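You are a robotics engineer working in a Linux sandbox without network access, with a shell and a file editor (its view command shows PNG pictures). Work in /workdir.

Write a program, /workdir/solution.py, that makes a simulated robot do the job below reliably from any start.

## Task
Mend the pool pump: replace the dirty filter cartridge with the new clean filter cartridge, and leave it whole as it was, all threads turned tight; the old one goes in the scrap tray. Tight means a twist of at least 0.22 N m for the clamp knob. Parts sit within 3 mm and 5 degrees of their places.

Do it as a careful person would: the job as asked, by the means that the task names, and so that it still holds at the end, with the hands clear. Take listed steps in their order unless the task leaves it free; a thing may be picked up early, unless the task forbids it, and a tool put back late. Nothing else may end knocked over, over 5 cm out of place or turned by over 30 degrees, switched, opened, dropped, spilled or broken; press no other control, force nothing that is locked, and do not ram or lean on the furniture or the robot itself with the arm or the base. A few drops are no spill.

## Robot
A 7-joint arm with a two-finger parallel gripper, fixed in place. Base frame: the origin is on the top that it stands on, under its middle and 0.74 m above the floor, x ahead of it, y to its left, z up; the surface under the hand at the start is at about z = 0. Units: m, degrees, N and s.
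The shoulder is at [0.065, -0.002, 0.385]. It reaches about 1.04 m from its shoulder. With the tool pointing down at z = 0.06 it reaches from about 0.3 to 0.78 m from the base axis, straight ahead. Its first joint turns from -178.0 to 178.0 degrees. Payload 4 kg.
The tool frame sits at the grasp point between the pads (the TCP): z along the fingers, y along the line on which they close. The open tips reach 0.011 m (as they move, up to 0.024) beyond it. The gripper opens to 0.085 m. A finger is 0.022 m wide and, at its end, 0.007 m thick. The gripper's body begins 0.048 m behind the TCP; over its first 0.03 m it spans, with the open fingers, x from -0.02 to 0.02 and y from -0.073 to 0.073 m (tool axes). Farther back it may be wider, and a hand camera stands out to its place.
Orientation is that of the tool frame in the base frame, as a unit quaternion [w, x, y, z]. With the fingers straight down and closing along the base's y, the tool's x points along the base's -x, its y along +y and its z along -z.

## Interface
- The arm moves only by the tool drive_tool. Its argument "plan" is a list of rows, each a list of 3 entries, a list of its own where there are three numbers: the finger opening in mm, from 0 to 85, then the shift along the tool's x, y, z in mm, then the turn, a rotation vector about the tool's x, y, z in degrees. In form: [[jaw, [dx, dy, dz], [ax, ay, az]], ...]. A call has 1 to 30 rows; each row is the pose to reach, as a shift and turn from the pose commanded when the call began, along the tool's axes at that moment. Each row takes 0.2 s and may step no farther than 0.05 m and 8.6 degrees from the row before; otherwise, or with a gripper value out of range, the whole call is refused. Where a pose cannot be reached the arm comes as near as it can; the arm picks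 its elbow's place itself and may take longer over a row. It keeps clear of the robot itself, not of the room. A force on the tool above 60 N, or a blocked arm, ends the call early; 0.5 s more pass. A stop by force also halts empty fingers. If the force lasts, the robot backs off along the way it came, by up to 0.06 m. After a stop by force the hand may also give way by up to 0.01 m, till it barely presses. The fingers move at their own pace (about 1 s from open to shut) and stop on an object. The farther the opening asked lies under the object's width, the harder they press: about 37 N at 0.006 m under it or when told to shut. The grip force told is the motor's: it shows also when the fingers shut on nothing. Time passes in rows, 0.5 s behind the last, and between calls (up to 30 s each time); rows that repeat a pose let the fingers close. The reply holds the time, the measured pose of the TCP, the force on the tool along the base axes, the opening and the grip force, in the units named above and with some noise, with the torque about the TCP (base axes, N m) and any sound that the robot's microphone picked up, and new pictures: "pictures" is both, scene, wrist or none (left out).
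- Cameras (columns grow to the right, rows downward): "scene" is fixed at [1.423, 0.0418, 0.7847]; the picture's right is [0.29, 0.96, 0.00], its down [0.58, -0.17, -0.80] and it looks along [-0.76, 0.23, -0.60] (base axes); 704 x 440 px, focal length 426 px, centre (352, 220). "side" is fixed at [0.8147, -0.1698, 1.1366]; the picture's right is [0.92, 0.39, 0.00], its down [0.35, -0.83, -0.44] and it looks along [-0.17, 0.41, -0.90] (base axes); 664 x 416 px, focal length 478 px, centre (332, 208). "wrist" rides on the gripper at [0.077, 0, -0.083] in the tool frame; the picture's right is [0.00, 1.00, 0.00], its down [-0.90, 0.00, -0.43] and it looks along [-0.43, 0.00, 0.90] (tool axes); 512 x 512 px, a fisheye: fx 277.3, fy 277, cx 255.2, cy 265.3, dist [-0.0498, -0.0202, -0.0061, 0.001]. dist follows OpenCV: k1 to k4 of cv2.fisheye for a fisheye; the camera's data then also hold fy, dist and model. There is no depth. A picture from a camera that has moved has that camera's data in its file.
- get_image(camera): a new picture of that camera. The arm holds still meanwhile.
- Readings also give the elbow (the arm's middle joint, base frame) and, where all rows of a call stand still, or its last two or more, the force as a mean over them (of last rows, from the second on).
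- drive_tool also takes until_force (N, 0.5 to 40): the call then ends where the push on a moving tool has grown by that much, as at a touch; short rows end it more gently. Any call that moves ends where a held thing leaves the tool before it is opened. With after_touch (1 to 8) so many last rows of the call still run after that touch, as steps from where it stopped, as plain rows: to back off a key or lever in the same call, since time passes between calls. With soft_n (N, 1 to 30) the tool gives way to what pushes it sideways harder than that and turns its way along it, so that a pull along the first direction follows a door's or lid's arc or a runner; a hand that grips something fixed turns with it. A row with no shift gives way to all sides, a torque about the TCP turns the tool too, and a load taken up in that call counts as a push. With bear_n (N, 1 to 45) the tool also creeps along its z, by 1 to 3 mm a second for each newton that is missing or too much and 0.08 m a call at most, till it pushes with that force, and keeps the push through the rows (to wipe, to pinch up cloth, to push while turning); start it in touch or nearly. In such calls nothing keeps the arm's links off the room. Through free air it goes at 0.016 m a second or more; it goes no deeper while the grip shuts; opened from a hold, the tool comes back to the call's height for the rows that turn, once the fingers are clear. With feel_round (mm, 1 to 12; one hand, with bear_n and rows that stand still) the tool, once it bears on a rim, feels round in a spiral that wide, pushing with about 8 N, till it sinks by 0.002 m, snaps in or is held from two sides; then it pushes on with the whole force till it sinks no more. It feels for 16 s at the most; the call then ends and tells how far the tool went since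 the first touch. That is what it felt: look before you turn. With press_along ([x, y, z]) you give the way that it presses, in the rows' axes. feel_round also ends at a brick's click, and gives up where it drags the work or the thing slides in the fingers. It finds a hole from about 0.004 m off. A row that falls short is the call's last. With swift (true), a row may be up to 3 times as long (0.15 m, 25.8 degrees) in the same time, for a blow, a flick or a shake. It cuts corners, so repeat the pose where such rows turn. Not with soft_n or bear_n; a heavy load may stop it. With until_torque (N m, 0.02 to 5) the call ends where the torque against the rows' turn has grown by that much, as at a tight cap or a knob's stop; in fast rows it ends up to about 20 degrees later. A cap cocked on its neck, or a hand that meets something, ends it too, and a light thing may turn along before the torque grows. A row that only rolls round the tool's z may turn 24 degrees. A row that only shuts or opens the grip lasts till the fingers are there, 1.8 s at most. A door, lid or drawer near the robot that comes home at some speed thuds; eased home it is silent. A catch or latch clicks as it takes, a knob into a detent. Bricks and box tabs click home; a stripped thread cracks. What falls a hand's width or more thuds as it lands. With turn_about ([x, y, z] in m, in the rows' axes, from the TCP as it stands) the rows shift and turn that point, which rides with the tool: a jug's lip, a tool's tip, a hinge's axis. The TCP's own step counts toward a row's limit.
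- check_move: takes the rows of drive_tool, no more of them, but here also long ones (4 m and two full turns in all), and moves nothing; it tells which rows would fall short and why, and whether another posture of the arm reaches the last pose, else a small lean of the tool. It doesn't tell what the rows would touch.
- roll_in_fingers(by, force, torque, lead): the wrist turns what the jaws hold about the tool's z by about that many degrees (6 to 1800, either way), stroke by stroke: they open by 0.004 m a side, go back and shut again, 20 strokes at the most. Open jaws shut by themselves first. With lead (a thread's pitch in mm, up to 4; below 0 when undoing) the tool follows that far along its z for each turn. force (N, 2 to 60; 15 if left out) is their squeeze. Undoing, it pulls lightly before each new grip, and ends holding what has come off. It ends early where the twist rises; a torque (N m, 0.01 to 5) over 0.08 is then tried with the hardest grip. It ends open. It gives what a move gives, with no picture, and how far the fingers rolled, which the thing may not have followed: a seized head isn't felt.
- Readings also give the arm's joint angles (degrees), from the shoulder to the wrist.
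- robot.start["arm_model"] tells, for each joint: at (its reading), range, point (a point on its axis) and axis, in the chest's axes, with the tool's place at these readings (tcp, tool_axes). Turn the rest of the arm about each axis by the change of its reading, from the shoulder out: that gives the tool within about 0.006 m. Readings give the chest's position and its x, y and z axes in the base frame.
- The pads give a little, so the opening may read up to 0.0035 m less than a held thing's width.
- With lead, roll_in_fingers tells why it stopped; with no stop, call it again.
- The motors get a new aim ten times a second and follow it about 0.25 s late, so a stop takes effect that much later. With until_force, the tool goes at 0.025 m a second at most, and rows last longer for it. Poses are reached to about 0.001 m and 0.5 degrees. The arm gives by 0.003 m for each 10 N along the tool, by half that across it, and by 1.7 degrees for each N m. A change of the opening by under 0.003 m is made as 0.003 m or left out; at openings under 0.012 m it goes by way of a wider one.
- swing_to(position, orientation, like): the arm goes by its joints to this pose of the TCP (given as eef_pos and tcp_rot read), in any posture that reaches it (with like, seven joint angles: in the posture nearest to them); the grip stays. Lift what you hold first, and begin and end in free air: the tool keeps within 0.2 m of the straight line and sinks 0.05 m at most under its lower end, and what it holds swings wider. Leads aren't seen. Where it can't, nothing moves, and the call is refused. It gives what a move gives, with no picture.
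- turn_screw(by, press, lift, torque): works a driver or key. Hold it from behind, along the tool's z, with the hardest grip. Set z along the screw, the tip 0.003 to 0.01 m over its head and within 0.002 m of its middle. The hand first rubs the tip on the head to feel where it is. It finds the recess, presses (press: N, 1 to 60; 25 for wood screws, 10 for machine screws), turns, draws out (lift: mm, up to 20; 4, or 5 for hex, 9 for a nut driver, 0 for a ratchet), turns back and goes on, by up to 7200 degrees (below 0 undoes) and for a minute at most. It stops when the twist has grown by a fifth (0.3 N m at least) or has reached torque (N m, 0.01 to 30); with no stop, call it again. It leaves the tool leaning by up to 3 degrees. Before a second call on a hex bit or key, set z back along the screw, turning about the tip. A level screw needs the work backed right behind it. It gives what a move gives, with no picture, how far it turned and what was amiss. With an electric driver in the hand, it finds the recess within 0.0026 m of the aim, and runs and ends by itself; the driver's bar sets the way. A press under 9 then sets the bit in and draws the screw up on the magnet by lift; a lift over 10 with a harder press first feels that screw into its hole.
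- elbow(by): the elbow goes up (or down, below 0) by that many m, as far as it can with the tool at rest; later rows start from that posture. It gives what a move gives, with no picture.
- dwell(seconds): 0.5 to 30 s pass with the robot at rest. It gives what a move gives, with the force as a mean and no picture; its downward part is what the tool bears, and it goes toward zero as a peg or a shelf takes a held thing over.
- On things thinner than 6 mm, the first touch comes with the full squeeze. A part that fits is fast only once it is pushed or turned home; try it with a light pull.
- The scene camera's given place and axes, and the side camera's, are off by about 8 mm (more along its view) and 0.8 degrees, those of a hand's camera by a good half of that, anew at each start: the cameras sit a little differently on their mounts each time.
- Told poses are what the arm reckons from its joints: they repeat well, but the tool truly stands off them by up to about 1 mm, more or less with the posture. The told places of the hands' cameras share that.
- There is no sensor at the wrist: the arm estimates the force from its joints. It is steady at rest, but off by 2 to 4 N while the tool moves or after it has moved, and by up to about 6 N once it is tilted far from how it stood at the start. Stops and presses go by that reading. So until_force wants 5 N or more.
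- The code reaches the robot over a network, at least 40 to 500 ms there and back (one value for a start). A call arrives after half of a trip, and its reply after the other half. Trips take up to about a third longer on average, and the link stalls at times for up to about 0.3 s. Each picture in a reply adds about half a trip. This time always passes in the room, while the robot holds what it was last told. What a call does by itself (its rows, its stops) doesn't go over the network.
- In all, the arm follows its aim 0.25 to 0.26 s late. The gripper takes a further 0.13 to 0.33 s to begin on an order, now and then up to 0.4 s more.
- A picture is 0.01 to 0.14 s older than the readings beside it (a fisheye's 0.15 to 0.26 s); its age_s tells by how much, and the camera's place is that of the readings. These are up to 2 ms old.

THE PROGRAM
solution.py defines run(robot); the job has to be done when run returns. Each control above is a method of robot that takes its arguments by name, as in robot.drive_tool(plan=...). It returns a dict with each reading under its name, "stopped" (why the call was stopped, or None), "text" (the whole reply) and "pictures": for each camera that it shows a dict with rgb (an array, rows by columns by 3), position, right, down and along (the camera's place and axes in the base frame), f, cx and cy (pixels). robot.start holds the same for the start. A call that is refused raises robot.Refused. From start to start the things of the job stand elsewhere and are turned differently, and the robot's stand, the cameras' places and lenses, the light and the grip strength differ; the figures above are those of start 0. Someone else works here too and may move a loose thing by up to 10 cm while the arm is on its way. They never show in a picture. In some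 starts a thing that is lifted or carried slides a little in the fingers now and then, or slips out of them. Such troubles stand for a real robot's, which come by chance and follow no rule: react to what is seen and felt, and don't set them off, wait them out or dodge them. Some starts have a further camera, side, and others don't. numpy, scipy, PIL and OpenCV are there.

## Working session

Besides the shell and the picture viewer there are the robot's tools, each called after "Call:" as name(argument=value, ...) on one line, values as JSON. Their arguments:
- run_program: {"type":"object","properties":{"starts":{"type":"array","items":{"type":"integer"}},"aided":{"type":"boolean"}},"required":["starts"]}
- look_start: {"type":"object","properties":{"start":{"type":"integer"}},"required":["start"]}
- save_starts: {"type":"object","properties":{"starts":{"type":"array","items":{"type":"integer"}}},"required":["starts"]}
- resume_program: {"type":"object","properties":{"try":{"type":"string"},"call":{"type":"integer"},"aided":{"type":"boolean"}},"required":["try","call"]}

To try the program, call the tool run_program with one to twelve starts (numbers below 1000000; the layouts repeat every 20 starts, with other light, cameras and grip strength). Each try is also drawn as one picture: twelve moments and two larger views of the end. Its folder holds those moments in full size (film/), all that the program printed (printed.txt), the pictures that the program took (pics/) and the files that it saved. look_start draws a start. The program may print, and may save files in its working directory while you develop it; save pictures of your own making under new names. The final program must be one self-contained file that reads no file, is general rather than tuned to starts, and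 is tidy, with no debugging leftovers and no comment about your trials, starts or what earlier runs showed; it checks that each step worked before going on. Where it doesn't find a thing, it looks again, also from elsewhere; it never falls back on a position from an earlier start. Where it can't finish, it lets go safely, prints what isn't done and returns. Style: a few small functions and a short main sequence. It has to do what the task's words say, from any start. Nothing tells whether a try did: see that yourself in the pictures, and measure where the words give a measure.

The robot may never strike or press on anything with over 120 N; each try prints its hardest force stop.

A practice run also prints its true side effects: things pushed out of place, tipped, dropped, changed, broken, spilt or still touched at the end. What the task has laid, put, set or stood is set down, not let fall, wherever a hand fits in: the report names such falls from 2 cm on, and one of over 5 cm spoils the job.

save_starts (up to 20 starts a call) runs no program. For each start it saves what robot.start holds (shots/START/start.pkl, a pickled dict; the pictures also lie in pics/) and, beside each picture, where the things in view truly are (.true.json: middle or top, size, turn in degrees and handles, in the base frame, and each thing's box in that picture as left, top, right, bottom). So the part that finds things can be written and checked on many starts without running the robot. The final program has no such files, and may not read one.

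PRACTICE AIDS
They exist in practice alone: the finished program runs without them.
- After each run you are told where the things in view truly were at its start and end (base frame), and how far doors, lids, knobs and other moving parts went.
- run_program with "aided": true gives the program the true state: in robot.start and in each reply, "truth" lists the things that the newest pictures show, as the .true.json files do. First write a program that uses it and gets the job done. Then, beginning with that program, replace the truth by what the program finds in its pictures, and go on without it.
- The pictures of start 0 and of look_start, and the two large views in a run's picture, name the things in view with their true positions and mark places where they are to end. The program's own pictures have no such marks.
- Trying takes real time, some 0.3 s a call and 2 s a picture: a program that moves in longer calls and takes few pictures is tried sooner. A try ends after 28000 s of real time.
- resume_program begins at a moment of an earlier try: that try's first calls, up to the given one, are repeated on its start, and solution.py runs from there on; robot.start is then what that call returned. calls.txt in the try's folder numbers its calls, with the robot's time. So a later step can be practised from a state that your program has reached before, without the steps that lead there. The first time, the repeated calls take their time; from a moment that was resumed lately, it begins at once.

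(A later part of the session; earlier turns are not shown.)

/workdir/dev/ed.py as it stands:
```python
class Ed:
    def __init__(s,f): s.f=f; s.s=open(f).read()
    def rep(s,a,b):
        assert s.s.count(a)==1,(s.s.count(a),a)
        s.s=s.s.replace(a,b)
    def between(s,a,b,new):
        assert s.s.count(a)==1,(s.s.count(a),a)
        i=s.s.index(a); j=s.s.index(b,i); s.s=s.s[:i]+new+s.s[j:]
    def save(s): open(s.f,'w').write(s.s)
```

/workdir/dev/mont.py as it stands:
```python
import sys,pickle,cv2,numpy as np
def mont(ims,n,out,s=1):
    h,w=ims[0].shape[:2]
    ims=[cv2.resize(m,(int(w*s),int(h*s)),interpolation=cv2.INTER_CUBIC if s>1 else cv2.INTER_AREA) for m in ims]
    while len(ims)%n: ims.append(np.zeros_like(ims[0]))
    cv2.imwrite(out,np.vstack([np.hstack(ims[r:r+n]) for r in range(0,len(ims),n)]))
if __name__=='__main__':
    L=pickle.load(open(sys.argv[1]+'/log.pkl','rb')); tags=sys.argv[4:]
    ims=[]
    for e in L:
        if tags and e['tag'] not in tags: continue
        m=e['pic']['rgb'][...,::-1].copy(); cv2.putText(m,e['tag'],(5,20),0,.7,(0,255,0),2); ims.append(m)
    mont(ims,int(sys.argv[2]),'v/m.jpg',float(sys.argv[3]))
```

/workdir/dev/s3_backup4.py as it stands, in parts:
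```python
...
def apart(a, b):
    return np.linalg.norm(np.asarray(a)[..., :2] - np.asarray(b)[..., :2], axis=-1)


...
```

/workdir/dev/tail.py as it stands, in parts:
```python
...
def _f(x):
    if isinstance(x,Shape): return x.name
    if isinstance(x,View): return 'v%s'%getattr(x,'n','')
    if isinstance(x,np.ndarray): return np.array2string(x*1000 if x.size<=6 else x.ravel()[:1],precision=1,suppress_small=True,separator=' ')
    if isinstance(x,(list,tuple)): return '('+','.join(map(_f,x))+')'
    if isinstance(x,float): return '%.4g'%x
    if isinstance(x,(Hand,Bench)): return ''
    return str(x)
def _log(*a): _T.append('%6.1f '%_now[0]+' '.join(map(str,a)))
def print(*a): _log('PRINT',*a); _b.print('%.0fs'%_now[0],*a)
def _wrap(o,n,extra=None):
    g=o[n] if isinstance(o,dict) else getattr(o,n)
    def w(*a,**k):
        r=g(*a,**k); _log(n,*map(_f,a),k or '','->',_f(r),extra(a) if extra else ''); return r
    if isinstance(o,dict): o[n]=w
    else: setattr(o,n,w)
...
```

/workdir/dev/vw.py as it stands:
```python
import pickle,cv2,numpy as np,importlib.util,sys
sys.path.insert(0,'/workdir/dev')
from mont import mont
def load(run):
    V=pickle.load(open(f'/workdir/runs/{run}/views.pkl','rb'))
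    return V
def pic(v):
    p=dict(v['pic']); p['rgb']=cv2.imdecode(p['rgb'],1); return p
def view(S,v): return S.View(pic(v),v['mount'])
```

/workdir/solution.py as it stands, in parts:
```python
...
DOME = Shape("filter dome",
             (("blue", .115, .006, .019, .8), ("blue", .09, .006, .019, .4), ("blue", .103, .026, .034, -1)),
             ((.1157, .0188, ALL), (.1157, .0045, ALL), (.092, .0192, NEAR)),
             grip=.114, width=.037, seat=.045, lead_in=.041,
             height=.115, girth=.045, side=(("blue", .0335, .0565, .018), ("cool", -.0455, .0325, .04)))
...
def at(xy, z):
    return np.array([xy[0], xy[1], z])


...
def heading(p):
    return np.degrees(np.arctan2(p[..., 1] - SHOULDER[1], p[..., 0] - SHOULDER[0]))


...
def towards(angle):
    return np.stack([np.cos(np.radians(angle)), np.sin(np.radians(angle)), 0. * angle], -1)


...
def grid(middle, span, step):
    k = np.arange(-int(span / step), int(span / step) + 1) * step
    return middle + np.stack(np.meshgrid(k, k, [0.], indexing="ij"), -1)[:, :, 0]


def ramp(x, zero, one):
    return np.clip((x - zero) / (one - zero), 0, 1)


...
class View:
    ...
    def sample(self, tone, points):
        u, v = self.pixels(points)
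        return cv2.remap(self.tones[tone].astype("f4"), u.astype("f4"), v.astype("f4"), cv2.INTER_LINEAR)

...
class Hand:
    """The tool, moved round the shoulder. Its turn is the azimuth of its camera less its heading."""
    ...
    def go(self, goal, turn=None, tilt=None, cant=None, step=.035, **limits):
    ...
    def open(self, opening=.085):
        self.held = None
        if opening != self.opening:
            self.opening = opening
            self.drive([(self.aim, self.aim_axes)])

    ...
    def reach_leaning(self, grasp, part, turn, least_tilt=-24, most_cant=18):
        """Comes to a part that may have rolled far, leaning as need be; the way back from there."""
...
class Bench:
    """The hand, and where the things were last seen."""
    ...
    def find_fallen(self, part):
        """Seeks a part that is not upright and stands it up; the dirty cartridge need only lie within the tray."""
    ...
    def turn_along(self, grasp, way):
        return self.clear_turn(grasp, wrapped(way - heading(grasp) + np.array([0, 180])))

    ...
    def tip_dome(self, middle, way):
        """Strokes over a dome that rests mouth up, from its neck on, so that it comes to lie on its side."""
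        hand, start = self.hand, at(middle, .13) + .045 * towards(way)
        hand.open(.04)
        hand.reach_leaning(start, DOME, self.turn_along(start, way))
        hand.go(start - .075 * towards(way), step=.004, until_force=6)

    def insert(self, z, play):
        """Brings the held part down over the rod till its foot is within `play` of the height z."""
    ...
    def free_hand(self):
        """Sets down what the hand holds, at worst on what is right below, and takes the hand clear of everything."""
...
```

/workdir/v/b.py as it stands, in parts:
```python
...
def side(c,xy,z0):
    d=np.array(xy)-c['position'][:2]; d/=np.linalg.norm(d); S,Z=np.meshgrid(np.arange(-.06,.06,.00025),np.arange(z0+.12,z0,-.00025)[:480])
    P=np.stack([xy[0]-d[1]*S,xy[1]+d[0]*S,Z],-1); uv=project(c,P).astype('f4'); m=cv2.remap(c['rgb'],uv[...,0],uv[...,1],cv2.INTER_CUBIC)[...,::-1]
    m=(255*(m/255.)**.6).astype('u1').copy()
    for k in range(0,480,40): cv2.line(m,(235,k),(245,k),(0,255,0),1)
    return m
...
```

```bash
cd /workdir && python - <<'E'
import sys; sys.path.insert(0,'dev')
from ed import Ed
e=Ed('dev/s3.py')
e.between('    def tip_dome(self, middle, way):','    def insert(self, z, play):','''    def tip_dome(self, middle, way):
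        """Reaches into a dome that rests mouth up, leads its mouth round to bare table and draws it onto its side."""
        hand, neck = self.hand, at(middle, .072) + .035 * towards(way)

        def room(swing):
            return self.view.sample("wood", grid(at(neck, 0) - .15 * towards(way + swing), .045, .005)).mean()

        swing = max(range(-90, 91, 15), key=lambda swing: room(swing) - abs(swing) / 1000)
        path = neck - .08 * towards(way + np.linspace(0, swing * 1.25, 4))
        hand.open(0.)
        hand.reach_leaning(path[0], DOME, self.turn_along(path[0], way))
        for place in (*path[1:], neck - .17 * towards(way + swing)):
            hand.go(place, step=.004, until_force=6)

''')
e.save()
E
cat > dev/h12.py <<'E'

def _truth(b,name):
    for _ in range(2):
        T=[t for t in b.robot.get_image(camera='scene')['truth']+b.robot.get_image(camera='wrist')['truth'] if t['name']==name]
        if T: return {k:v for k,v in T[0].items() if k in('centre','tilt','yaw','turn')}
for _n in('bare_strip','stand_up','tip_dome','find_lying'): _wrap(Bench,_n)
_wrap(globals(),'locate_lying'); _wrap(globals(),'lean_for')
_go=Hand.go; _B=[None]
def _g(s,goal,*a,**k):
    try: return _go(s,goal,*a,**k)
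    finally:
        if _B[0]: _log('  go',_f(goal),'turn %.0f tilt %.0f cant %.0f'%(s.turn,s.tilt,s.cant),'err',_f(s.place-goal),_truth(_B[0],'filter dome'))
Hand.go=_g
_tip=Bench.tip_dome
def _t(b,*a):
    _B[0]=b
    try: _tip(b,*a)
    finally: _B[0]=None
Bench.tip_dome=_t
_S={80:([5.16,.21,-4.84,6.29,-4.65,-4.6],[499.7,273.9,0]),61:([-1.3,5.1,1.6,-8.5,-7.3,7.9],[511.6,-123.1,0]),12:([-3.2,-1.4,-1.2,-2.5,-7.1,.3],[513.,-123.9,0])}
def _run(robot):
    b=Bench(robot); m,p=_S[_WHICH]; b.hand.mount=np.array(m)/1e3; b.pump=np.array(p)/1e3; b.middle=heading(b.pump); b.free_hand()
    print(_truth(b,'filter dome'))
    for _ in range(_ROUNDS):
        try: b.find_fallen(DOME)
        except Setback as e: print(e)
        b.free_hand(); t=_truth(b,'filter dome'); print(t)
        if t and (t.get('tilt') or 0)<10: break
E
(cat dev/s3.py dev/tail.py dev/h12.py; echo "_WHICH=80; _ROUNDS=3") > solution.py; head -c 600 shots/0/*wrist.true.json 2>/dev/null || ls shots/0; grep -n swing_to runs/036_start12/calls.txt | tr '\n' ' '; grep -n "PRINT" runs/036_start12/trace.txt | cut -c1-200; grep -n swing_to runs/034_start61/calls.txt | head -3; cat runs/034_start61/printed.txt
```

```text
pics
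start.pkl
130:130 243.2 s swing_to 134:134 245.4 s swing_to 209:209 390.7 s swing_to 277:277 516.8 s swing_to 349:349 641.7 s swing_to 395:395 702.9 s swing_to 399:399 705.8 s swing_to 467:467 838.9 s swing_to 490:490 874.5 s swing_to 494:494 876.7 s swing_to 546:546 961.5 s swing_to 550:550 963.7 s swing_to 573:573 1000.1 s swing_to 577:577 1002.4 s swing_to 698:698 1199.9 s swing_to 796:796 1340.4 s swing_to 887:887 1487.9 s swing_to 910:910 1522.7 s swing_to 914:914 1525.0 s swing_to 1037:1037 1757.9 s swing_to 97: 243.2 PRINT Setback: TEST drop dirty cartridge from [371.5  21.9 311.4] {'centre': [0.348, 0.109, 0.044], 'tilt': 71}.
122: 379.9 PRINT Setback: the fingers did not close on the dirty cartridge.
149: 510.9 PRINT Setback: the dirty cartridge was not upright.
177: 636.1 PRINT Setback: the dirty cartridge was not upright.
207: 702.9 PRINT Setback: TEST drop clean cartridge from [ 708.  -287.   291.3] {'centre': [0.664, -0.325, 0.027], 'tilt': 90}.
238: 832.3 PRINT Setback: the clean cartridge was not upright.
257: 874.5 PRINT Setback: TEST drop clean cartridge from [402.7 104.6 241.5] {'centre': [0.402, 0.104, 0.048], 'tilt': 180}.
299: 961.5 PRINT Setback: TEST drop filter dome from [538.2  72.1 241.6] {'centre': [0.538, 0.074, 0.058], 'tilt': 0}.
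318:1000.1 PRINT Setback: TEST drop filter dome from [537.8  73.7 259.6] {'centre': [0.662, 0.234, 0.054], 'tilt': 138}.
395:1190.6 PRINT Setback: the filter dome was not upright.
480:1331.4 PRINT Setback: the filter dome slipped out of the fingers.
559:1481.6 PRINT Setback: the filter dome was not upright.
578:1522.7 PRINT Setback: TEST drop filter dome from [411.7  73.3 227. ] {'centre': [0.412, 0.073, 0.058], 'tilt': 0}.
675:1746.9 PRINT The knob withstands 0.59 N m.
681:1754.0 PRINT The clean cartridge is in, the knob is tight and the dirty cartridge is in the tray.
99:99 176.4 s swing_to
183:183 270.2 s swing_to
264:264 364.9 s swing_to
1218s Setback: the filter dome was not upright.
1373s Setback: the filter dome was not upright.
1417s True {'centre': [0.512, -0.124, 0.103], 'tilt': 0}
end 1421s feels 0
```

Call:
resume_program(try="043_start80", call=194, aided=true)

```text
start 80: the program ran to its end; ended at 585 s after 175 calls; force stops 0; side effects: none; picture: runs/044_start80/film.png
truly, at the start (base frame, m): clean filter cartridge middle [0.834, 0.21, 0.048], turned -107.0 degrees; filter dome middle [0.5, 0.275, 0.103], turned 0.0 degrees; clamp knob middle [0.5, 0.275, 0.172], turned 0.0 degrees; dirty filter cartridge middle [0.5, 0.275, 0.078], turned 0.0 degrees; scrap dish top [0.24, 0.275, 0.004], turned 0.0 degrees
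truly, at the end (base frame, m): clean filter cartridge middle [0.5, 0.274, 0.078], turned -96.0 degrees; filter dome middle [0.41, 0.045, 0.058], turned 122.0 degrees; clamp knob middle [0.5, 0.1, 0.012], turned -80.0 degrees; dirty filter cartridge middle [0.236, 0.268, 0.052], turned 22.0 degrees; scrap dish top [0.232, 0.274, 0.004], turned -1.0 degrees; pool pump middle [0.554, 0.275, 0.086], turned 0.0 degrees; scrap tray middle [0.232, 0.274, 0.018], turned -1.0 degrees
319s {'centre': [0.375, 0.271, 0.054], 'yaw': -9.0, 'tilt': 137}
419s the filter dome was not upright
427s {'centre': [0.401, 0.192, 0.045], 'yaw': 57.0, 'tilt': 90}
493s the filter dome slipped out of the fingers
502s {'centre': [0.427, 0.462, 0.045], 'yaw': 74.0, 'tilt': 90}
578s the filter dome was not upright
585s {'centre': [0.41, 0.045, 0.058], 'yaw': 122.0, 'tilt': 0}
end 585s feels 0
```

```bash
cd /workdir && grep -v "   fit\|measure\|locate v" runs/044_start80/trace.txt | cut -c1-220 | head -70
```

```text
 317.0 open   -> None w 85.3 Mz 0.16
 318.8 PRINT {'centre': [0.375, 0.271, 0.054], 'yaw': -9.0, 'tilt': 137}
 321.3 locate_lying v1 filter dome [499.7 273.9   0. ] [499.7 273.9   0. ] 0.6 0.175  -> ([385.7 330.9  45. ],230) 
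 324.9 locate_lying v2 filter dome [499.7 273.9   0. ] [385.7 330.9  45. ] 0.04 0.35  -> None 
 328.8 locate_lying v3 filter dome [499.7 273.9   0. ] [499.7 273.9   0. ] 0.6 0.175  -> ([388.7 276.9  45. ],350) 
 332.0 locate_lying v4 filter dome [499.7 273.9   0. ] [388.7 276.9  45. ] 0.04 0.35  -> None 
 337.2 locate_lying v5 filter dome [499.7 273.9   0. ] [499.7 273.9   0. ] 0.6 0.175  -> ([388.7 264.9  45. ],0) 
 341.4 locate_lying v6 filter dome [499.7 273.9   0. ] [388.7 264.9  45. ] 0.04 0.35  -> None 
 346.5 locate_lying v7 filter dome [499.7 273.9   0. ] [499.7 273.9   0. ] 0.6 0.175  -> ([469.7 342.9  45. ],320) 
 351.6 locate_lying v8 filter dome [499.7 273.9   0. ] [469.7 342.9  45. ] 0.04 0.35  -> None 
 356.4 locate_lying v9 filter dome [499.7 273.9   0. ] [499.7 273.9   0. ] 0.6 0.175  -> ([388.7 252.9  45. ],130) 
 360.4 locate_lying v10 filter dome [499.7 273.9   0. ] [388.7 252.9  45. ] 0.04 0.35  -> None 
 364.6 locate_lying v11 filter dome [499.7 273.9   0. ] [499.7 273.9   0. ] 0.6 0.175  -> ([400.7 261.9  45. ],160) 
 368.7 locate_lying v12 filter dome [499.7 273.9   0. ] [400.7 261.9  45. ] 0.04 0.35  -> None 
 368.7 find_lying  filter dome 0.35  -> None 
 368.7 locate_lying v13 filter dome [499.7 273.9   0. ] [499.7 273.9   0. ] 0.6 0.225  -> ([136.7 324.9  45. ],340) 
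 374.7 locate_lying v14 filter dome [499.7 273.9   0. ] [136.7 324.9  45. ] 0.04 0.45  -> None 
 380.4 locate_lying v15 filter dome [499.7 273.9   0. ] [499.7 273.9   0. ] 0.6 0.225  -> ([382.7 273.9  45. ],180) 
 383.7 locate_lying v16 filter dome [499.7 273.9   0. ] [382.7 273.9  45. ] 0.04 0.45  -> ([378.7 270.9  45. ],160) 
 387.4 locate_lying v17 filter dome [499.7 273.9   0. ] [378.7 270.9  45. ] 0.04 0.45  -> ([378.7 270.9  45. ],160) 
 387.4 find_lying  filter dome 0.45  -> ([378.7 270.9  45. ],160) 
 391.0 open  0  -> None w 0.0 Mz 0.18
 391.0 clear_turn  [421.  255.5  72. ] [124708.8 -55291.2]  -> -55.29 
 391.0 lean_for [421.  255.5  72. ] -20 -24 18  -> (0,0) 
 393.4   go [421.  255.5 312. ] turn -55 tilt 0 cant 0 err [ 0.1 -0.1 -0.6] {'centre': [0.375, 0.271, 0.054], 'yaw': -9.0, 'tilt': 137}
 394.5   go [421.  255.5 312. ] turn -55 tilt 0 cant 0 err [ 0.  -0.3 -0.1] {'centre': [0.375, 0.271, 0.054], 'yaw': -9.0, 'tilt': 137}
 403.3   go [421.  255.5 132. ] turn -55 tilt 0 cant 0 err [-0.7 -0.9 -0.4] {'centre': [0.375, 0.271, 0.054], 'yaw': -9.0, 'tilt': 137}
 406.9   go [421.  255.5  72. ] turn -55 tilt 0 cant 0 err [-1.  -1.2  0.1] {'centre': [0.372, 0.256, 0.054], 'yaw': 12.0, 'tilt': 128}
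 409.2   go [408.2 232.8  72. ] turn -55 tilt 0 cant 0 err [-0.4 -1.3  0.7] {'centre': [0.371, 0.255, 0.054], 'yaw': -5.0, 'tilt': 132}
 411.4 STOP stopped in row 7: the force on the tool changed by as much as was aske [0.3949, 0.2199, 0.0737] [1.1, 0.0, 2.9]
 411.4   go [388.8 215.4  72. ] turn -55 tilt 0 cant 0 err [6.1 4.5 1.7] {'centre': [0.362, 0.248, 0.054], 'yaw': -10.0, 'tilt': 134}
 413.2 STOP stopped in row 5: the force on the tool changed by as much as was aske [0.3875, 0.2162, 0.074] [-1.7, 1.3, 3.9]
 413.2   go [364.8 205.2  72. ] turn -56 tilt 0 cant 0 err [22.7 11.   2. ] {'centre': [0.356, 0.245, 0.054], 'yaw': -11.0, 'tilt': 135}
 419.0   go [417.7 128.8  72. ] turn -56 tilt 0 cant 0 err [ 0.9  0.5 -1.9] {'centre': [0.389, 0.197, 0.048], 'yaw': 13.0, 'tilt': 98}
 419.0 tip_dome  [378.7 270.9  45. ] 160  -> None 
 419.0 PRINT the filter dome was not upright
 421.3 open   -> None w 85.3 Mz 0.14
 427.4 PRINT {'centre': [0.401, 0.192, 0.045], 'yaw': 57.0, 'tilt': 90}
 430.0 locate_lying v19 filter dome [499.7 273.9   0. ] [499.7 273.9   0. ] 0.6 0.175  -> ([340.7 240.9  45. ],330) 
 434.0 locate_lying v20 filter dome [499.7 273.9   0. ] [340.7 240.9  45. ] 0.04 0.35  -> None 
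 438.5 locate_lying v21 filter dome [499.7 273.9   0. ] [499.7 273.9   0. ] 0.6 0.175  -> ([400.7 192.9  45. ],150) 
 442.1 locate_lying v22 filter dome [499.7 273.9   0. ] [400.7 192.9  45. ] 0.04 0.35  -> ([401.7 192.9  45. ],150) 
 445.8 locate_lying v23 filter dome [499.7 273.9   0. ] [401.7 192.9  45. ] 0.04 0.35  -> ([401.7 192.9  45. ],150) 
 445.8 find_lying  filter dome 0.35  -> ([401.7 192.9  45. ],150) 
 450.1 bare_strip   -> ([369.7 473.9   0. ],-70) 
 452.1 open  0.057  -> None w 57.2 Mz -0.09
 452.1 lean_for [358.8 217.6  49. ] -30 -6 36  -> (0,0) 
 469.5 open  0.022  -> None w 37.7 Mz 0.13
 486.2 STOP stopped in row 24: the force on the tool changed by as much as was ask [0.3788, 0.4726, 0.0487] [-1.7, -0.5, 1.8]
 487.6 open  0.053  -> None w 53.6 Mz 0.13
 491.2 open  0.022  -> None w 37.2 Mz 0.01
 492.6 STOP stopped in row 4: the held thing left the tool; the commanded pose is  [0.3694, 0.4729, 0.1344] [-1.7, -2.5, 3.3]
 492.6 PRINT the filter dome slipped out of the fingers
 494.4 open   -> None w 85.3 Mz 0.00
 502.0 PRINT {'centre': [0.427, 0.462, 0.045], 'yaw': 74.0, 'tilt': 90}
 504.6 locate_lying v26 filter dome [499.7 273.9   0. ] [499.7 273.9   0. ] 0.6 0.175  -> ([397.7 321.9  45. ],90) 
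 508.0 locate_lying v27 filter dome [499.7 273.9   0. ] [397.7 321.9  45. ] 0.04 0.35  -> None 
 512.2 locate_lying v28 filter dome [499.7 273.9   0. ] [499.7 273.9   0. ] 0.6 0.175  -> ([421.7 465.9  45. ],170) 
 516.0 locate_lying v29 filter dome [499.7 273.9   0. ] [421.7 465.9  45. ] 0.04 0.35  -> ([427.7 459.9  45. ],164) 
 519.5 locate_lying v30 filter dome [499.7 273.9   0. ] [427.7 459.9  45. ] 0.04 0.35  -> ([426.7 459.9  45. ],164) 
 519.5 find_lying  filter dome 0.35  -> ([426.7 459.9  45. ],164) 
 524.2 bare_strip   -> ([409.7  43.9   0. ],-50) 
 526.1 open  0.057  -> None w 57.2 Mz 0.12
 526.1 lean_for [379.1 473.5  49. ] -16 -6 36  -> (0,0) 
 545.2 open  0.022  -> None w 36.4 Mz 0.04
 561.7 STOP stopped in row 24: the force on the tool changed by as much as was ask [0.4161, 0.0392, 0.0494] [0.2, -0.4, 1.6]
 562.9 open  0.053  -> None w 52.8 Mz 0.12
 566.3 open  0.022  -> None w 37.2 Mz 0.10
 574.7 STOP stopped in row 11: the force on the tool changed by as much as was ask [0.4099, 0.0434, 0.1197] [-0.1, 0.8, -0.4]
 576.1 open  0.062  -> None w 62.9 Mz -0.24
```

View /workdir/runs/044_start80/film.png

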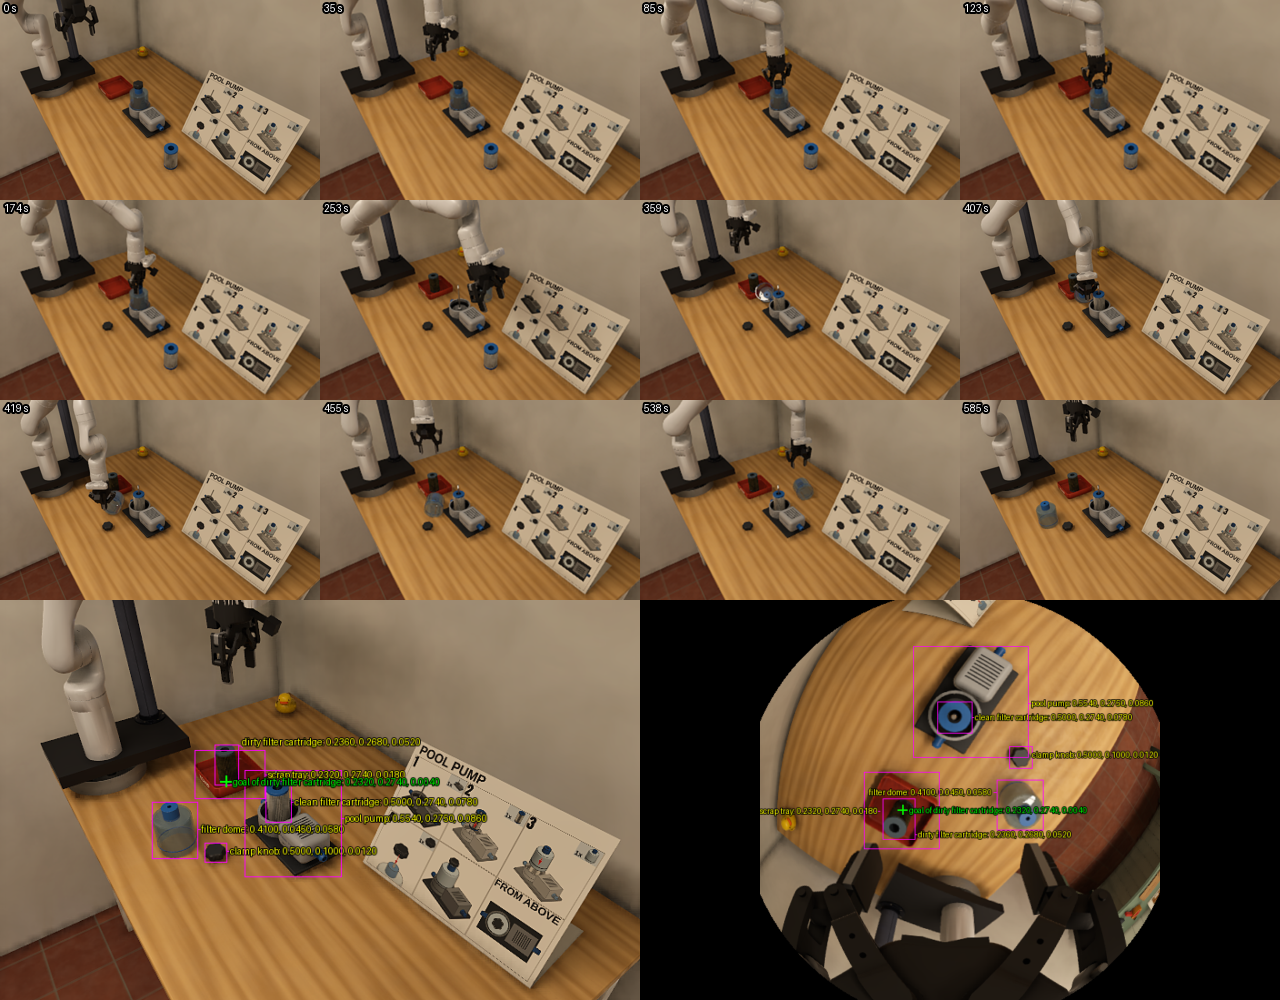

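```bash
cd /workdir && python - <<'E'
import sys; sys.path.insert(0,'dev')
from ed import Ed
e=Ed('dev/s3.py')
e.between('    def tip_dome(self, middle, way):','    def insert(self, z, play):','''    def tip_dome(self, middle, way):
        """Reaches into a dome that rests mouth up and draws it towards bare table, where it tips onto its side."""
        hand, mouth = self.hand, at(middle, .072) - .042 * towards(way)

        def merit(swing):
            ahead = grid(at(mouth, 0) - .1 * towards(way + swing), .055, .005)
            return self.view.sample("wood", ahead).mean() - abs(swing) / 1000

        swing = max(range(-105, 106, 15), key=merit)
        hand.open(0.)
        hand.reach_leaning(mouth, DOME, self.turn_along(mouth, way))
        hand.go(mouth - .13 * towards(way + swing), step=.004, until_force=6)

''')
e.save()
E
(cat dev/s3.py dev/tail.py dev/h12.py; echo "_WHICH=80; _ROUNDS=1") > solution.py
```

```text
(no output)
```

Call:
resume_program(try="043_start80", call=194, aided=true)

```text
start 80: the program ran to its end; ended at 422 s after 76 calls; force stops 0; side effects: none; picture: runs/045_start80/film.png
truly, at the start (base frame, m): clean filter cartridge middle [0.834, 0.21, 0.048], turned -107.0 degrees; filter dome middle [0.5, 0.275, 0.103], turned 0.0 degrees; clamp knob middle [0.5, 0.275, 0.172], turned 0.0 degrees; dirty filter cartridge middle [0.5, 0.275, 0.078], turned 0.0 degrees; scrap dish top [0.24, 0.275, 0.004], turned 0.0 degrees
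truly, at the end (base frame, m): clean filter cartridge middle [0.5, 0.274, 0.078], turned -96.0 degrees; filter dome middle [0.378, 0.207, 0.044], turned 45.0 degrees; clamp knob middle [0.5, 0.1, 0.012], turned -80.0 degrees; dirty filter cartridge middle [0.243, 0.268, 0.052], turned 23.0 degrees; scrap dish top [0.239, 0.275, 0.004], turned 0.0 degrees; pool pump middle [0.554, 0.275, 0.086], turned 0.0 degrees; scrap tray middle [0.239, 0.275, 0.018], turned 0.0 degrees
319s {'centre': [0.375, 0.271, 0.054], 'yaw': -9.0, 'tilt': 137}
414s the filter dome was not upright
422s {'centre': [0.378, 0.207, 0.044], 'yaw': 45.0, 'tilt': 90}
end 422s feels 0
```

Call:
resume_program(try="043_start80", call=669, aided=true)

```text
start 80: the program ran to its end; ended at 1078 s after 72 calls; force stops 0; side effects: none; picture: runs/046_start80/film.png
truly, at the start (base frame, m): clean filter cartridge middle [0.834, 0.21, 0.048], turned -107.0 degrees; filter dome middle [0.5, 0.275, 0.103], turned 0.0 degrees; clamp knob middle [0.5, 0.275, 0.172], turned 0.0 degrees; dirty filter cartridge middle [0.5, 0.275, 0.078], turned 0.0 degrees; scrap dish top [0.24, 0.275, 0.004], turned 0.0 degrees
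truly, at the end (base frame, m): clean filter cartridge middle [0.5, 0.274, 0.078], turned -96.0 degrees; filter dome middle [0.415, 0.172, 0.048], turned 120.0 degrees; clamp knob middle [0.5, 0.1, 0.012], turned -80.0 degrees; dirty filter cartridge middle [0.243, 0.268, 0.052], turned 23.0 degrees; scrap dish top [0.239, 0.275, 0.004], turned 0.0 degrees; pool pump middle [0.554, 0.275, 0.086], turned 0.0 degrees; scrap tray middle [0.239, 0.275, 0.018], turned 0.0 degrees
986s {'centre': [0.383, 0.237, 0.054], 'yaw': 29.0, 'tilt': 138}
1066s the filter dome was not upright
1078s {'centre': [0.415, 0.172, 0.048], 'yaw': 120.0, 'tilt': 99}
end 1078s feels 0
```

```bash
cd /workdir && for r in 045_start80 046_start80; do grep "  go\|STOP\|PRINT\|tip_dome\|find_lying" runs/$r/trace.txt | cut -c1-200; echo; done
```

```text
 318.8 PRINT {'centre': [0.375, 0.271, 0.054], 'yaw': -9.0, 'tilt': 137}
 364.7 find_lying  filter dome 0.35  -> None 
 385.5 find_lying  filter dome 0.45  -> ([377.7 270.9  45. ],162) 
 391.7   go [417.6 257.9 312. ] turn -54 tilt 0 cant 0 err [-0.1 -0.7 -0.8] {'centre': [0.375, 0.271, 0.054], 'yaw': -9.0, 'tilt': 137}
 392.8   go [417.6 257.9 312. ] turn -54 tilt 0 cant 0 err [ 0.1 -0.6 -0.8] {'centre': [0.375, 0.271, 0.054], 'yaw': -9.0, 'tilt': 137}
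 401.7   go [417.6 257.9 132. ] turn -54 tilt 0 cant 0 err [-0.4 -1.2 -0.3] {'centre': [0.375, 0.271, 0.054], 'yaw': -9.0, 'tilt': 137}
 405.2   go [417.6 257.9  72. ] turn -54 tilt 0 cant 0 err [-0.6 -1.4  0.2] {'centre': [0.372, 0.261, 0.054], 'yaw': 7.0, 'tilt': 130}
 413.7   go [410.8 128.1  72. ] turn -54 tilt 0 cant 0 err [-0.6 -1.2  0.1] {'centre': [0.378, 0.207, 0.044], 'yaw': 45.0, 'tilt': 90}
 413.7 tip_dome  [377.7 270.9  45. ] 162  -> None 
 413.7 PRINT the filter dome was not upright
 422.1 PRINT {'centre': [0.378, 0.207, 0.044], 'yaw': 45.0, 'tilt': 90}

 985.6 PRINT {'centre': [0.383, 0.237, 0.054], 'yaw': 29.0, 'tilt': 138}
1034.9 find_lying  filter dome 0.35  -> None 
1043.0 find_lying  filter dome 0.45  -> ([383.7 241.9  45. ],188) 
1051.4   go [425.3 247.7 312. ] turn 154 tilt 0 cant 0 err [0.2 0.1 0. ] {'centre': [0.383, 0.237, 0.054], 'yaw': 29.0, 'tilt': 138}
1052.5   go [425.3 247.7 312. ] turn 154 tilt 0 cant 0 err [ 0.3  0.2 -0.1] {'centre': [0.383, 0.237, 0.054], 'yaw': 29.0, 'tilt': 138}
1061.3   go [425.3 247.7 132. ] turn 154 tilt 0 cant 0 err [ 0.8  0.4 -0.1] {'centre': [0.383, 0.237, 0.054], 'yaw': 29.0, 'tilt': 138}
1064.6   go [425.3 247.7  72. ] turn 154 tilt 0 cant 0 err [0.5 0.2 0.3] {'centre': [0.385, 0.24, 0.054], 'yaw': 30.0, 'tilt': 134}
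1066.4 STOP stopped in row 4: the force on the tool changed by as much as was aske [0.4232, 0.2567, 0.0733] [0.1, -0.6, 1.5]
1066.4   go [374.5 367.4  72. ] turn 154 tilt 0 cant 0 err [  48.7 -110.7    1.3] {'centre': [0.385, 0.239, 0.054], 'yaw': 38.0, 'tilt': 135}
1066.4 tip_dome  [383.7 241.9  45. ] 188  -> None 
1066.4 PRINT the filter dome was not upright
1077.7 PRINT {'centre': [0.415, 0.172, 0.048], 'yaw': 120.0, 'tilt': 99}
```

```bash
cd /workdir && python - <<'E'
import sys; sys.path.insert(0,'dev')
from ed import Ed
e=Ed('dev/s3.py')
e.rep('''            ahead = grid(at(mouth, 0) - .1 * towards(way + swing), .055, .005)
            return self.view.sample("wood", ahead).mean() - abs(swing) / 1000
''','''            path = np.linspace(at(mouth, 0), at(mouth, 0) - .13 * towards(way + swing), 6)
            return np.mean([self.view.sample("wood", grid(place, .04, .005)) for place in path]) - abs(swing) / 1500
''')
e.save()
E
python - <<'E'
import sys; sys.path.insert(0,'/workdir/dev')
from vw import *
import s3 as S
np.set_printoptions(linewidth=200,precision=2,suppress=True)
print(np.arange(-105,106,15))
for run,i,mid,way in (('045_start80',-1,(.3777,.2709),162),('046_start80',-1,(.3837,.2419),188)):
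    V=load(run); v=view(S,V[i])
    mouth=S.at(mid,0)-.042*S.towards(way+0.)
    print(np.array([np.mean([v.sample('wood',S.grid(p,.04,.005)) for p in np.linspace(mouth,mouth-.13*S.towards(way+s+0.),6)]) for s in range(-105,106,15)]))
E
grep -n "PRINT\|swing" runs/034_start61/trace.txt | head; grep -n "swing_to" runs/034_start61/calls.txt | tr '\n' ' '; grep -n "swing_to" runs/028_start61/calls.txt | tr '\n' ' '; head -3 runs/034_start61/trace.txt
(cat dev/s3.py dev/tail.py dev/h12.py; echo "_WHICH=80; _ROUNDS=1") > solution.py
```

```text
[-105  -90  -75  -60  -45  -30  -15    0   15   30   45   60   75   90  105]
[0.54 0.56 0.58 0.58 0.55 0.49 0.35 0.18 0.01 0.02 0.09 0.23 0.38 0.49 0.54]
[0.54 0.56 0.54 0.54 0.47 0.32 0.13 0.01 0.02 0.11 0.24 0.38 0.48 0.55 0.6 ]
79:1218.5 PRINT Setback: the filter dome was not upright.
154:1372.6 PRINT Setback: the filter dome was not upright.
179:1416.9 PRINT True {'centre': [0.512, -0.124, 0.103], 'tilt': 0}
99:99 176.4 s swing_to 183:183 270.2 s swing_to 264:264 364.9 s swing_to 344:344 470.2 s swing_to 369:369 500.5 s swing_to 395:395 531.0 s swing_to 417:417 558.6 s swing_to 443:443 588.9 s swing_to 492:492 652.4 s swing_to 520:520 691.9 s swing_to 554:554 734.7 s swing_to 622:622 822.4 s swing_to 650:650 859.9 s swing_to 728:728 949.3 s swing_to 796:796 1038.8 s swing_to 818:818 1066.2 s swing_to 821:821 1067.8 s swing_to 928:928 1228.0 s swing_to 1017:1017 1377.7 s swing_to 1050:1050 1420.7 s swing_to 99:99 176.4 s swing_to 183:183 270.2 s swing_to 264:264 364.9 s swing_to 344:344 470.2 s swing_to 369:369 500.5 s swing_to 395:395 531.0 s swing_to 417:417 558.6 s swing_to 443:443 588.9 s swing_to 492:492 652.4 s swing_to 520:520 691.9 s swing_to 554:554 734.7 s swing_to 622:622 822.4 s swing_to 650:650 859.9 s swing_to 728:728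 949.3 s swing_to 796:796 1038.8 s swing_to 818:818 1066.2 s swing_to 900:900 1176.6 s swing_to 982:982 1284.2 s swing_to 1064:1064 1394.0 s swing_to 1149:1149 1510.5 s swing_to 1231:1231 1624.5 s swing_to 1313:1313 1735.0 s swing_to 1395:1395 1845.1 s swing_to 1477:1477 1954.2 s swing_to 1479:1479 1955.7 s swing_to 1066.2 open   -> None w 85.3 Mz 0.01
1067.8 ==== STEP <lambda>
1070.2    fit v0 filter dome (0, 1) [ 510.4 -122.    45. ] 0.28
```

```bash
cd /workdir && python - <<'E'
import sys; sys.path.insert(0,'/workdir/dev')
from vw import *
import s3 as S
np.set_printoptions(linewidth=200,precision=2,suppress=True)
print(np.arange(-105,106,15))
for run,i,mid,way in (('045_start80',-1,(.3777,.2709),162),('046_start80',-1,(.3837,.2419),188)):
    V=load(run); v=view(S,V[i])
    mouth=S.at(mid,0)-.042*S.towards(way+0.)
    A=[mouth-.1*S.towards(way+s+0.) for s in range(-105,106,15)]
    print(np.array([v.sample('wood',S.grid(p,.055,.005)).mean() for p in A]))
    print(np.array([S.apart(p,(.5,.274)) for p in A]))
E
```

```text
[-105  -90  -75  -60  -45  -30  -15    0   15   30   45   60   75   90  105]
[0.85 0.89 0.9  0.88 0.83 0.72 0.55 0.35 0.14 0.01 0.22 0.4  0.59 0.75 0.82]
[0.17 0.16 0.15 0.13 0.11 0.09 0.07 0.05 0.03 0.02 0.03 0.05 0.07 0.09 0.11]
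[0.86 0.88 0.85 0.81 0.68 0.49 0.27 0.05 0.05 0.25 0.43 0.62 0.76 0.86 0.92]
[0.15 0.14 0.12 0.11 0.09 0.07 0.05 0.03 0.02 0.04 0.06 0.08 0.1  0.11 0.13]
```

```bash
cd /workdir && python - <<'E'
import sys; sys.path.insert(0,'dev')
from ed import Ed
e=Ed('dev/s3.py')
e.between('        def merit(swing):','        hand.open(0.)','''        def merit(swing):
            ahead = at(mouth, 0) - .1 * towards(way + swing)
            bare = self.view.sample("wood", grid(ahead, .055, .005)).mean()
            return bare + ramp(apart(ahead, self.pump), 0, .15) - abs(swing) / 1000

        swing = max(range(-105, 106, 15), key=merit)
''')
e.save()
E
(cat dev/s3.py dev/tail.py dev/h12.py; echo "_WHICH=80; _ROUNDS=2") > solution.py
```

```text
(no output)
```

Call:
resume_program(try="043_start80", call=669, aided=true)

```text
start 80: the program ran to its end; ended at 1186 s after 146 calls; force stops 0; side effects: none; picture: runs/047_start80/film.png
truly, at the start (base frame, m): clean filter cartridge middle [0.834, 0.21, 0.048], turned -107.0 degrees; filter dome middle [0.5, 0.275, 0.103], turned 0.0 degrees; clamp knob middle [0.5, 0.275, 0.172], turned 0.0 degrees; dirty filter cartridge middle [0.5, 0.275, 0.078], turned 0.0 degrees; scrap dish top [0.24, 0.275, 0.004], turned 0.0 degrees
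truly, at the end (base frame, m): clean filter cartridge middle [0.5, 0.274, 0.078], turned -96.0 degrees; filter dome middle [0.38, 0.311, 0.044], turned -29.0 degrees; clamp knob middle [0.5, 0.1, 0.012], turned -80.0 degrees; dirty filter cartridge middle [0.242, 0.268, 0.052], turned 23.0 degrees; scrap dish top [0.238, 0.275, 0.004], turned 0.0 degrees; pool pump middle [0.554, 0.275, 0.086], turned 0.0 degrees; scrap tray middle [0.238, 0.275, 0.018], turned 0.0 degrees
985s {'centre': [0.383, 0.237, 0.054], 'yaw': 29.0, 'tilt': 138}
1072s the filter dome was not upright
1083s {'centre': [0.363, 0.269, 0.054], 'yaw': -26.0, 'tilt': 138}
1178s the filter dome was not upright
1185s {'centre': [0.38, 0.311, 0.044], 'yaw': -29.0, 'tilt': 90}
end 1185s feels 0
```

```bash
cd /workdir && (cat dev/s3.py dev/tail.py dev/h12.py; echo "_WHICH=61; _ROUNDS=2") > solution.py
```

```text
(no output)
```

Call:
resume_program(try="028_start61", call=818, aided=true)

```text
start 61: the program ran to its end; ended at 1248 s after 104 calls; force stops 0; side effects: none; picture: runs/048_start61/film.png
truly, at the start (base frame, m): clean filter cartridge middle [0.749, -0.273, 0.048], turned 111.0 degrees; filter dome middle [0.513, -0.124, 0.103], turned -45.0 degrees; clamp knob middle [0.513, -0.124, 0.172], turned -45.0 degrees; dirty filter cartridge middle [0.513, -0.124, 0.078], turned -45.0 degrees; scrap dish top [0.329, 0.06, 0.004], turned -45.0 degrees
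truly, at the end (base frame, m): clean filter cartridge middle [0.513, -0.123, 0.078], turned 105.0 degrees; filter dome middle [0.353, -0.241, 0.058], turned 79.0 degrees; clamp knob middle [0.624, 0.016, 0.012], turned -91.0 degrees; dirty filter cartridge middle [0.337, 0.058, 0.052], turned -13.0 degrees; scrap dish top [0.329, 0.06, 0.004], turned -45.0 degrees; pool pump middle [0.55, -0.162, 0.086], turned -45.0 degrees
1068s {'centre': [0.195, -0.261, 0.054], 'yaw': 71.0, 'tilt': 138}
1153s the filter dome was not upright
1164s {'centre': [0.216, -0.225, 0.044], 'yaw': 141.0, 'tilt': 90}
1240s the filter dome was not upright
1247s {'centre': [0.353, -0.241, 0.058], 'yaw': 79.0, 'tilt': 0}
end 1247s feels 0
```

```bash
cd /workdir && (cat dev/s3.py dev/tail.py dev/h12.py; echo "_WHICH=12; _ROUNDS=2") > solution.py
```

```text
(no output)
```

Call:
resume_program(try="036_start12", call=577, aided=true)

```text
start 12: the program ran to its end; ended at 1221 s after 115 calls; force stops 0; side effects: scrap dish tipped; scrap dish was pushed out of place; pool filter old was dropped, not set down; pool dome was dropped, not set down; pool filter was dropped, not set down; picture: runs/049_start12/film.png
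truly, at the start (base frame, m): clean filter cartridge middle [0.709, -0.286, 0.048], turned -23.0 degrees; filter dome middle [0.513, -0.124, 0.103], turned -45.0 degrees; clamp knob middle [0.513, -0.124, 0.172], turned -45.0 degrees; dirty filter cartridge middle [0.513, -0.124, 0.078], turned -45.0 degrees; scrap dish top [0.329, 0.06, 0.004], turned -45.0 degrees
truly, at the end (base frame, m): clean filter cartridge middle [0.513, -0.124, 0.078], turned 64.0 degrees; filter dome middle [0.32, -0.006, 0.054], turned -119.0 degrees; clamp knob middle [0.356, -0.217, 0.012], turned -127.0 degrees; dirty filter cartridge middle [0.428, -0.349, 0.05], turned -108.0 degrees; scrap dish top [0.394, -0.302, 0.075], turned -17.0 degrees; pool pump middle [0.551, -0.162, 0.086], turned -45.0 degrees; scrap tray middle [0.408, -0.303, 0.075], turned -17.0 degrees
1004s {'centre': [0.662, 0.234, 0.054], 'yaw': -5.0, 'tilt': 138}
1130s the filter dome was not upright
1141s {'centre': [0.645, 0.285, 0.045], 'yaw': 22.0, 'tilt': 90}
1210s the filter dome slipped out of the fingers
1220s {'centre': [0.32, -0.006, 0.054], 'yaw': -119.0, 'tilt': 138}
end 1220s feels 0
```

```bash
cd /workdir && cp dev/s3.py solution.py; for r in 047_start80 048_start61 049_start12; do grep "  go\|STOP\|PRINT\|tip_dome\|find_lying" runs/$r/trace.txt | cut -c1-200; echo; done
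```

```text
 985.4 PRINT {'centre': [0.383, 0.237, 0.054], 'yaw': 29.0, 'tilt': 138}
1038.5 find_lying  filter dome 0.35  -> None 
1046.5 find_lying  filter dome 0.45  -> ([383.7 240.9  45. ],188) 
1054.8   go [425.3 246.7 312. ] turn 154 tilt 0 cant 0 err [ 0.7 -0.   0.4] {'centre': [0.383, 0.237, 0.054], 'yaw': 29.0, 'tilt': 138}
1055.8   go [425.3 246.7 312. ] turn 154 tilt 0 cant 0 err [0.1 0.4 0.6] {'centre': [0.383, 0.237, 0.054], 'yaw': 29.0, 'tilt': 138}
1064.7   go [425.3 246.7 132. ] turn 154 tilt 0 cant 0 err [-0.1  1.2  0.4] {'centre': [0.383, 0.237, 0.054], 'yaw': 29.0, 'tilt': 138}
1068.1   go [425.3 246.7  72. ] turn 154 tilt 0 cant 0 err [0.3 0.9 0.4] {'centre': [0.384, 0.241, 0.054], 'yaw': 29.0, 'tilt': 135}
1072.0 STOP stopped in row 15: the force on the tool changed by as much as was ask [0.4247, 0.1974, 0.073] [-1.1, -2.1, 2.2]
1072.0   go [409.4 117.7  72. ] turn 154 tilt 0 cant 0 err [15.3 79.7  1. ] {'centre': [0.384, 0.206, 0.054], 'yaw': 15.0, 'tilt': 135}
1072.0 tip_dome  [383.7 240.9  45. ] 188  -> None 
1072.0 PRINT the filter dome was not upright
1083.1 PRINT {'centre': [0.363, 0.269, 0.054], 'yaw': -26.0, 'tilt': 138}
1130.7 find_lying  filter dome 0.35  -> None 
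1150.7 find_lying  filter dome 0.45  -> ([359.7 275.9  45. ],230) 
1155.8   go [386.7 308.1 312. ] turn 7 tilt 0 cant 0 err [-0.1  0.8 -0.3] {'centre': [0.363, 0.269, 0.054], 'yaw': -26.0, 'tilt': 138}
1156.8   go [386.7 308.1 312. ] turn 7 tilt 0 cant 0 err [ 0.   0.5 -0.3] {'centre': [0.363, 0.269, 0.054], 'yaw': -26.0, 'tilt': 138}
1165.7   go [386.7 308.1 132. ] turn 7 tilt 0 cant 0 err [-0.5 -0.3  0.2] {'centre': [0.363, 0.269, 0.054], 'yaw': -26.0, 'tilt': 138}
1169.1   go [386.7 308.1  72. ] turn 7 tilt 0 cant 0 err [-0.5  0.2  0.5] {'centre': [0.363, 0.274, 0.054], 'yaw': -25.0, 'tilt': 134}
1177.5   go [409.3 436.1  72. ] turn 7 tilt 0 cant 0 err [-0.7 -0.3  0.3] {'centre': [0.38, 0.311, 0.044], 'yaw': -29.0, 'tilt': 90}
1177.5 tip_dome  [359.7 275.9  45. ] 230  -> None 
1177.5 PRINT the filter dome was not upright
1185.3 PRINT {'centre': [0.38, 0.311, 0.044], 'yaw': -29.0, 'tilt': 90}

1067.9 PRINT {'centre': [0.195, -0.261, 0.054], 'yaw': 71.0, 'tilt': 138}
1112.2 find_lying  filter dome 0.35  -> None 
1122.3 find_lying  filter dome 0.45  -> ([ 190.6 -260.1   45. ],230) 
1128.9   go [ 259.1 -287.9  312. ] turn -75 tilt 0 cant 0 err [-0.4 -0.4  0.4] {'centre': [0.195, -0.261, 0.054], 'yaw': 71.0, 'tilt': 138}
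1132.6   go [ 217.6 -227.9  312. ] turn -75 tilt 0 cant 0 err [-0.4 -0.1  0. ] {'centre': [0.195, -0.261, 0.054], 'yaw': 71.0, 'tilt': 138}
1141.3   go [ 217.6 -227.9  132. ] turn -75 tilt 0 cant 0 err [-0.9  0.3  0. ] {'centre': [0.195, -0.261, 0.054], 'yaw': 71.0, 'tilt': 138}
1144.7   go [ 217.6 -227.9   72. ] turn -75 tilt 0 cant 0 err [-0.3 -0.2  0.5] {'centre': [0.19, -0.259, 0.054], 'yaw': 71.0, 'tilt': 136}
1152.8   go [ 301.2 -128.3   72. ] turn -75 tilt 0 cant 0 err [-1.  -0.3 -0.3] {'centre': [0.216, -0.225, 0.044], 'yaw': 141.0, 'tilt': 90}
1152.8 tip_dome  [ 190.6 -260.1   45. ] 230  -> None 
1152.8 PRINT the filter dome was not upright
1163.5 PRINT {'centre': [0.216, -0.225, 0.044], 'yaw': 141.0, 'tilt': 90}
1174.4 find_lying  filter dome 0.35  -> ([ 213.6 -225.1   45. ],232) 
1222.4 STOP stopped in row 24: the force on the tool changed by as much as was ask [0.3522, -0.2515, 0.0488] [-1.1, 0.3, 0.8]
1236.5 STOP stopped in row 11: the force on the tool changed by as much as was ask [0.3525, -0.2424, 0.1182] [0.6, -2.2, 1.5]
1240.2 PRINT the filter dome was not upright
1247.3 PRINT {'centre': [0.353, -0.241, 0.058], 'yaw': 79.0, 'tilt': 0}

1004.5 PRINT {'centre': [0.662, 0.234, 0.054], 'yaw': -5.0, 'tilt': 138}
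1072.2 find_lying  filter dome 0.35  -> None 
1094.0 find_lying  filter dome 0.45  -> ([665.  234.1  45. ],278) 
1102.6   go [559.6 229.9 312. ] turn -107 tilt 0 cant 0 err [ 0.3  0.5 -0.2] {'centre': [0.662, 0.234, 0.054], 'yaw': -5.0, 'tilt': 138}
1108.3   go [659.2 275.7 312. ] turn -107 tilt 0 cant 0 err [ 0.1 -0.5 -1. ] {'centre': [0.662, 0.234, 0.054], 'yaw': -5.0, 'tilt': 138}
1117.5   go [659.2 275.7 132. ] turn -107 tilt 0 cant 0 err [ 0.   0.  -0.4] {'centre': [0.662, 0.234, 0.054], 'yaw': -5.0, 'tilt': 138}
1121.4   go [659.2 275.7  72. ] turn -107 tilt 0 cant 0 err [-0.7  0.5  0.9] {'centre': [0.665, 0.236, 0.054], 'yaw': -4.0, 'tilt': 136}
1130.0   go [555.3 353.9  72. ] turn -107 tilt 0 cant 0 err [-0.   0.7 -0.3] {'centre': [0.645, 0.285, 0.045], 'yaw': 22.0, 'tilt': 90}
1130.0 tip_dome  [665.  234.1  45. ] 278  -> None 
1130.0 PRINT the filter dome was not upright
1141.3 PRINT {'centre': [0.645, 0.285, 0.045], 'yaw': 22.0, 'tilt': 90}
1154.7 find_lying  filter dome 0.35  -> ([646.  285.1  45. ],292) 
1203.5 STOP stopped in row 24: the force on the tool changed by as much as was ask [0.4176, 0.0215, 0.048] [-2.3, -0.9, -0.2]
1210.2 STOP stopped in row 5: the held thing left the tool; the commanded pose is  [0.4127, 0.0169, 0.1599] [-2.1, -1.6, 0.1]
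1210.2 PRINT the filter dome slipped out of the fingers
1220.3 PRINT {'centre': [0.32, -0.006, 0.054], 'yaw': -119.0, 'tilt': 138}
```

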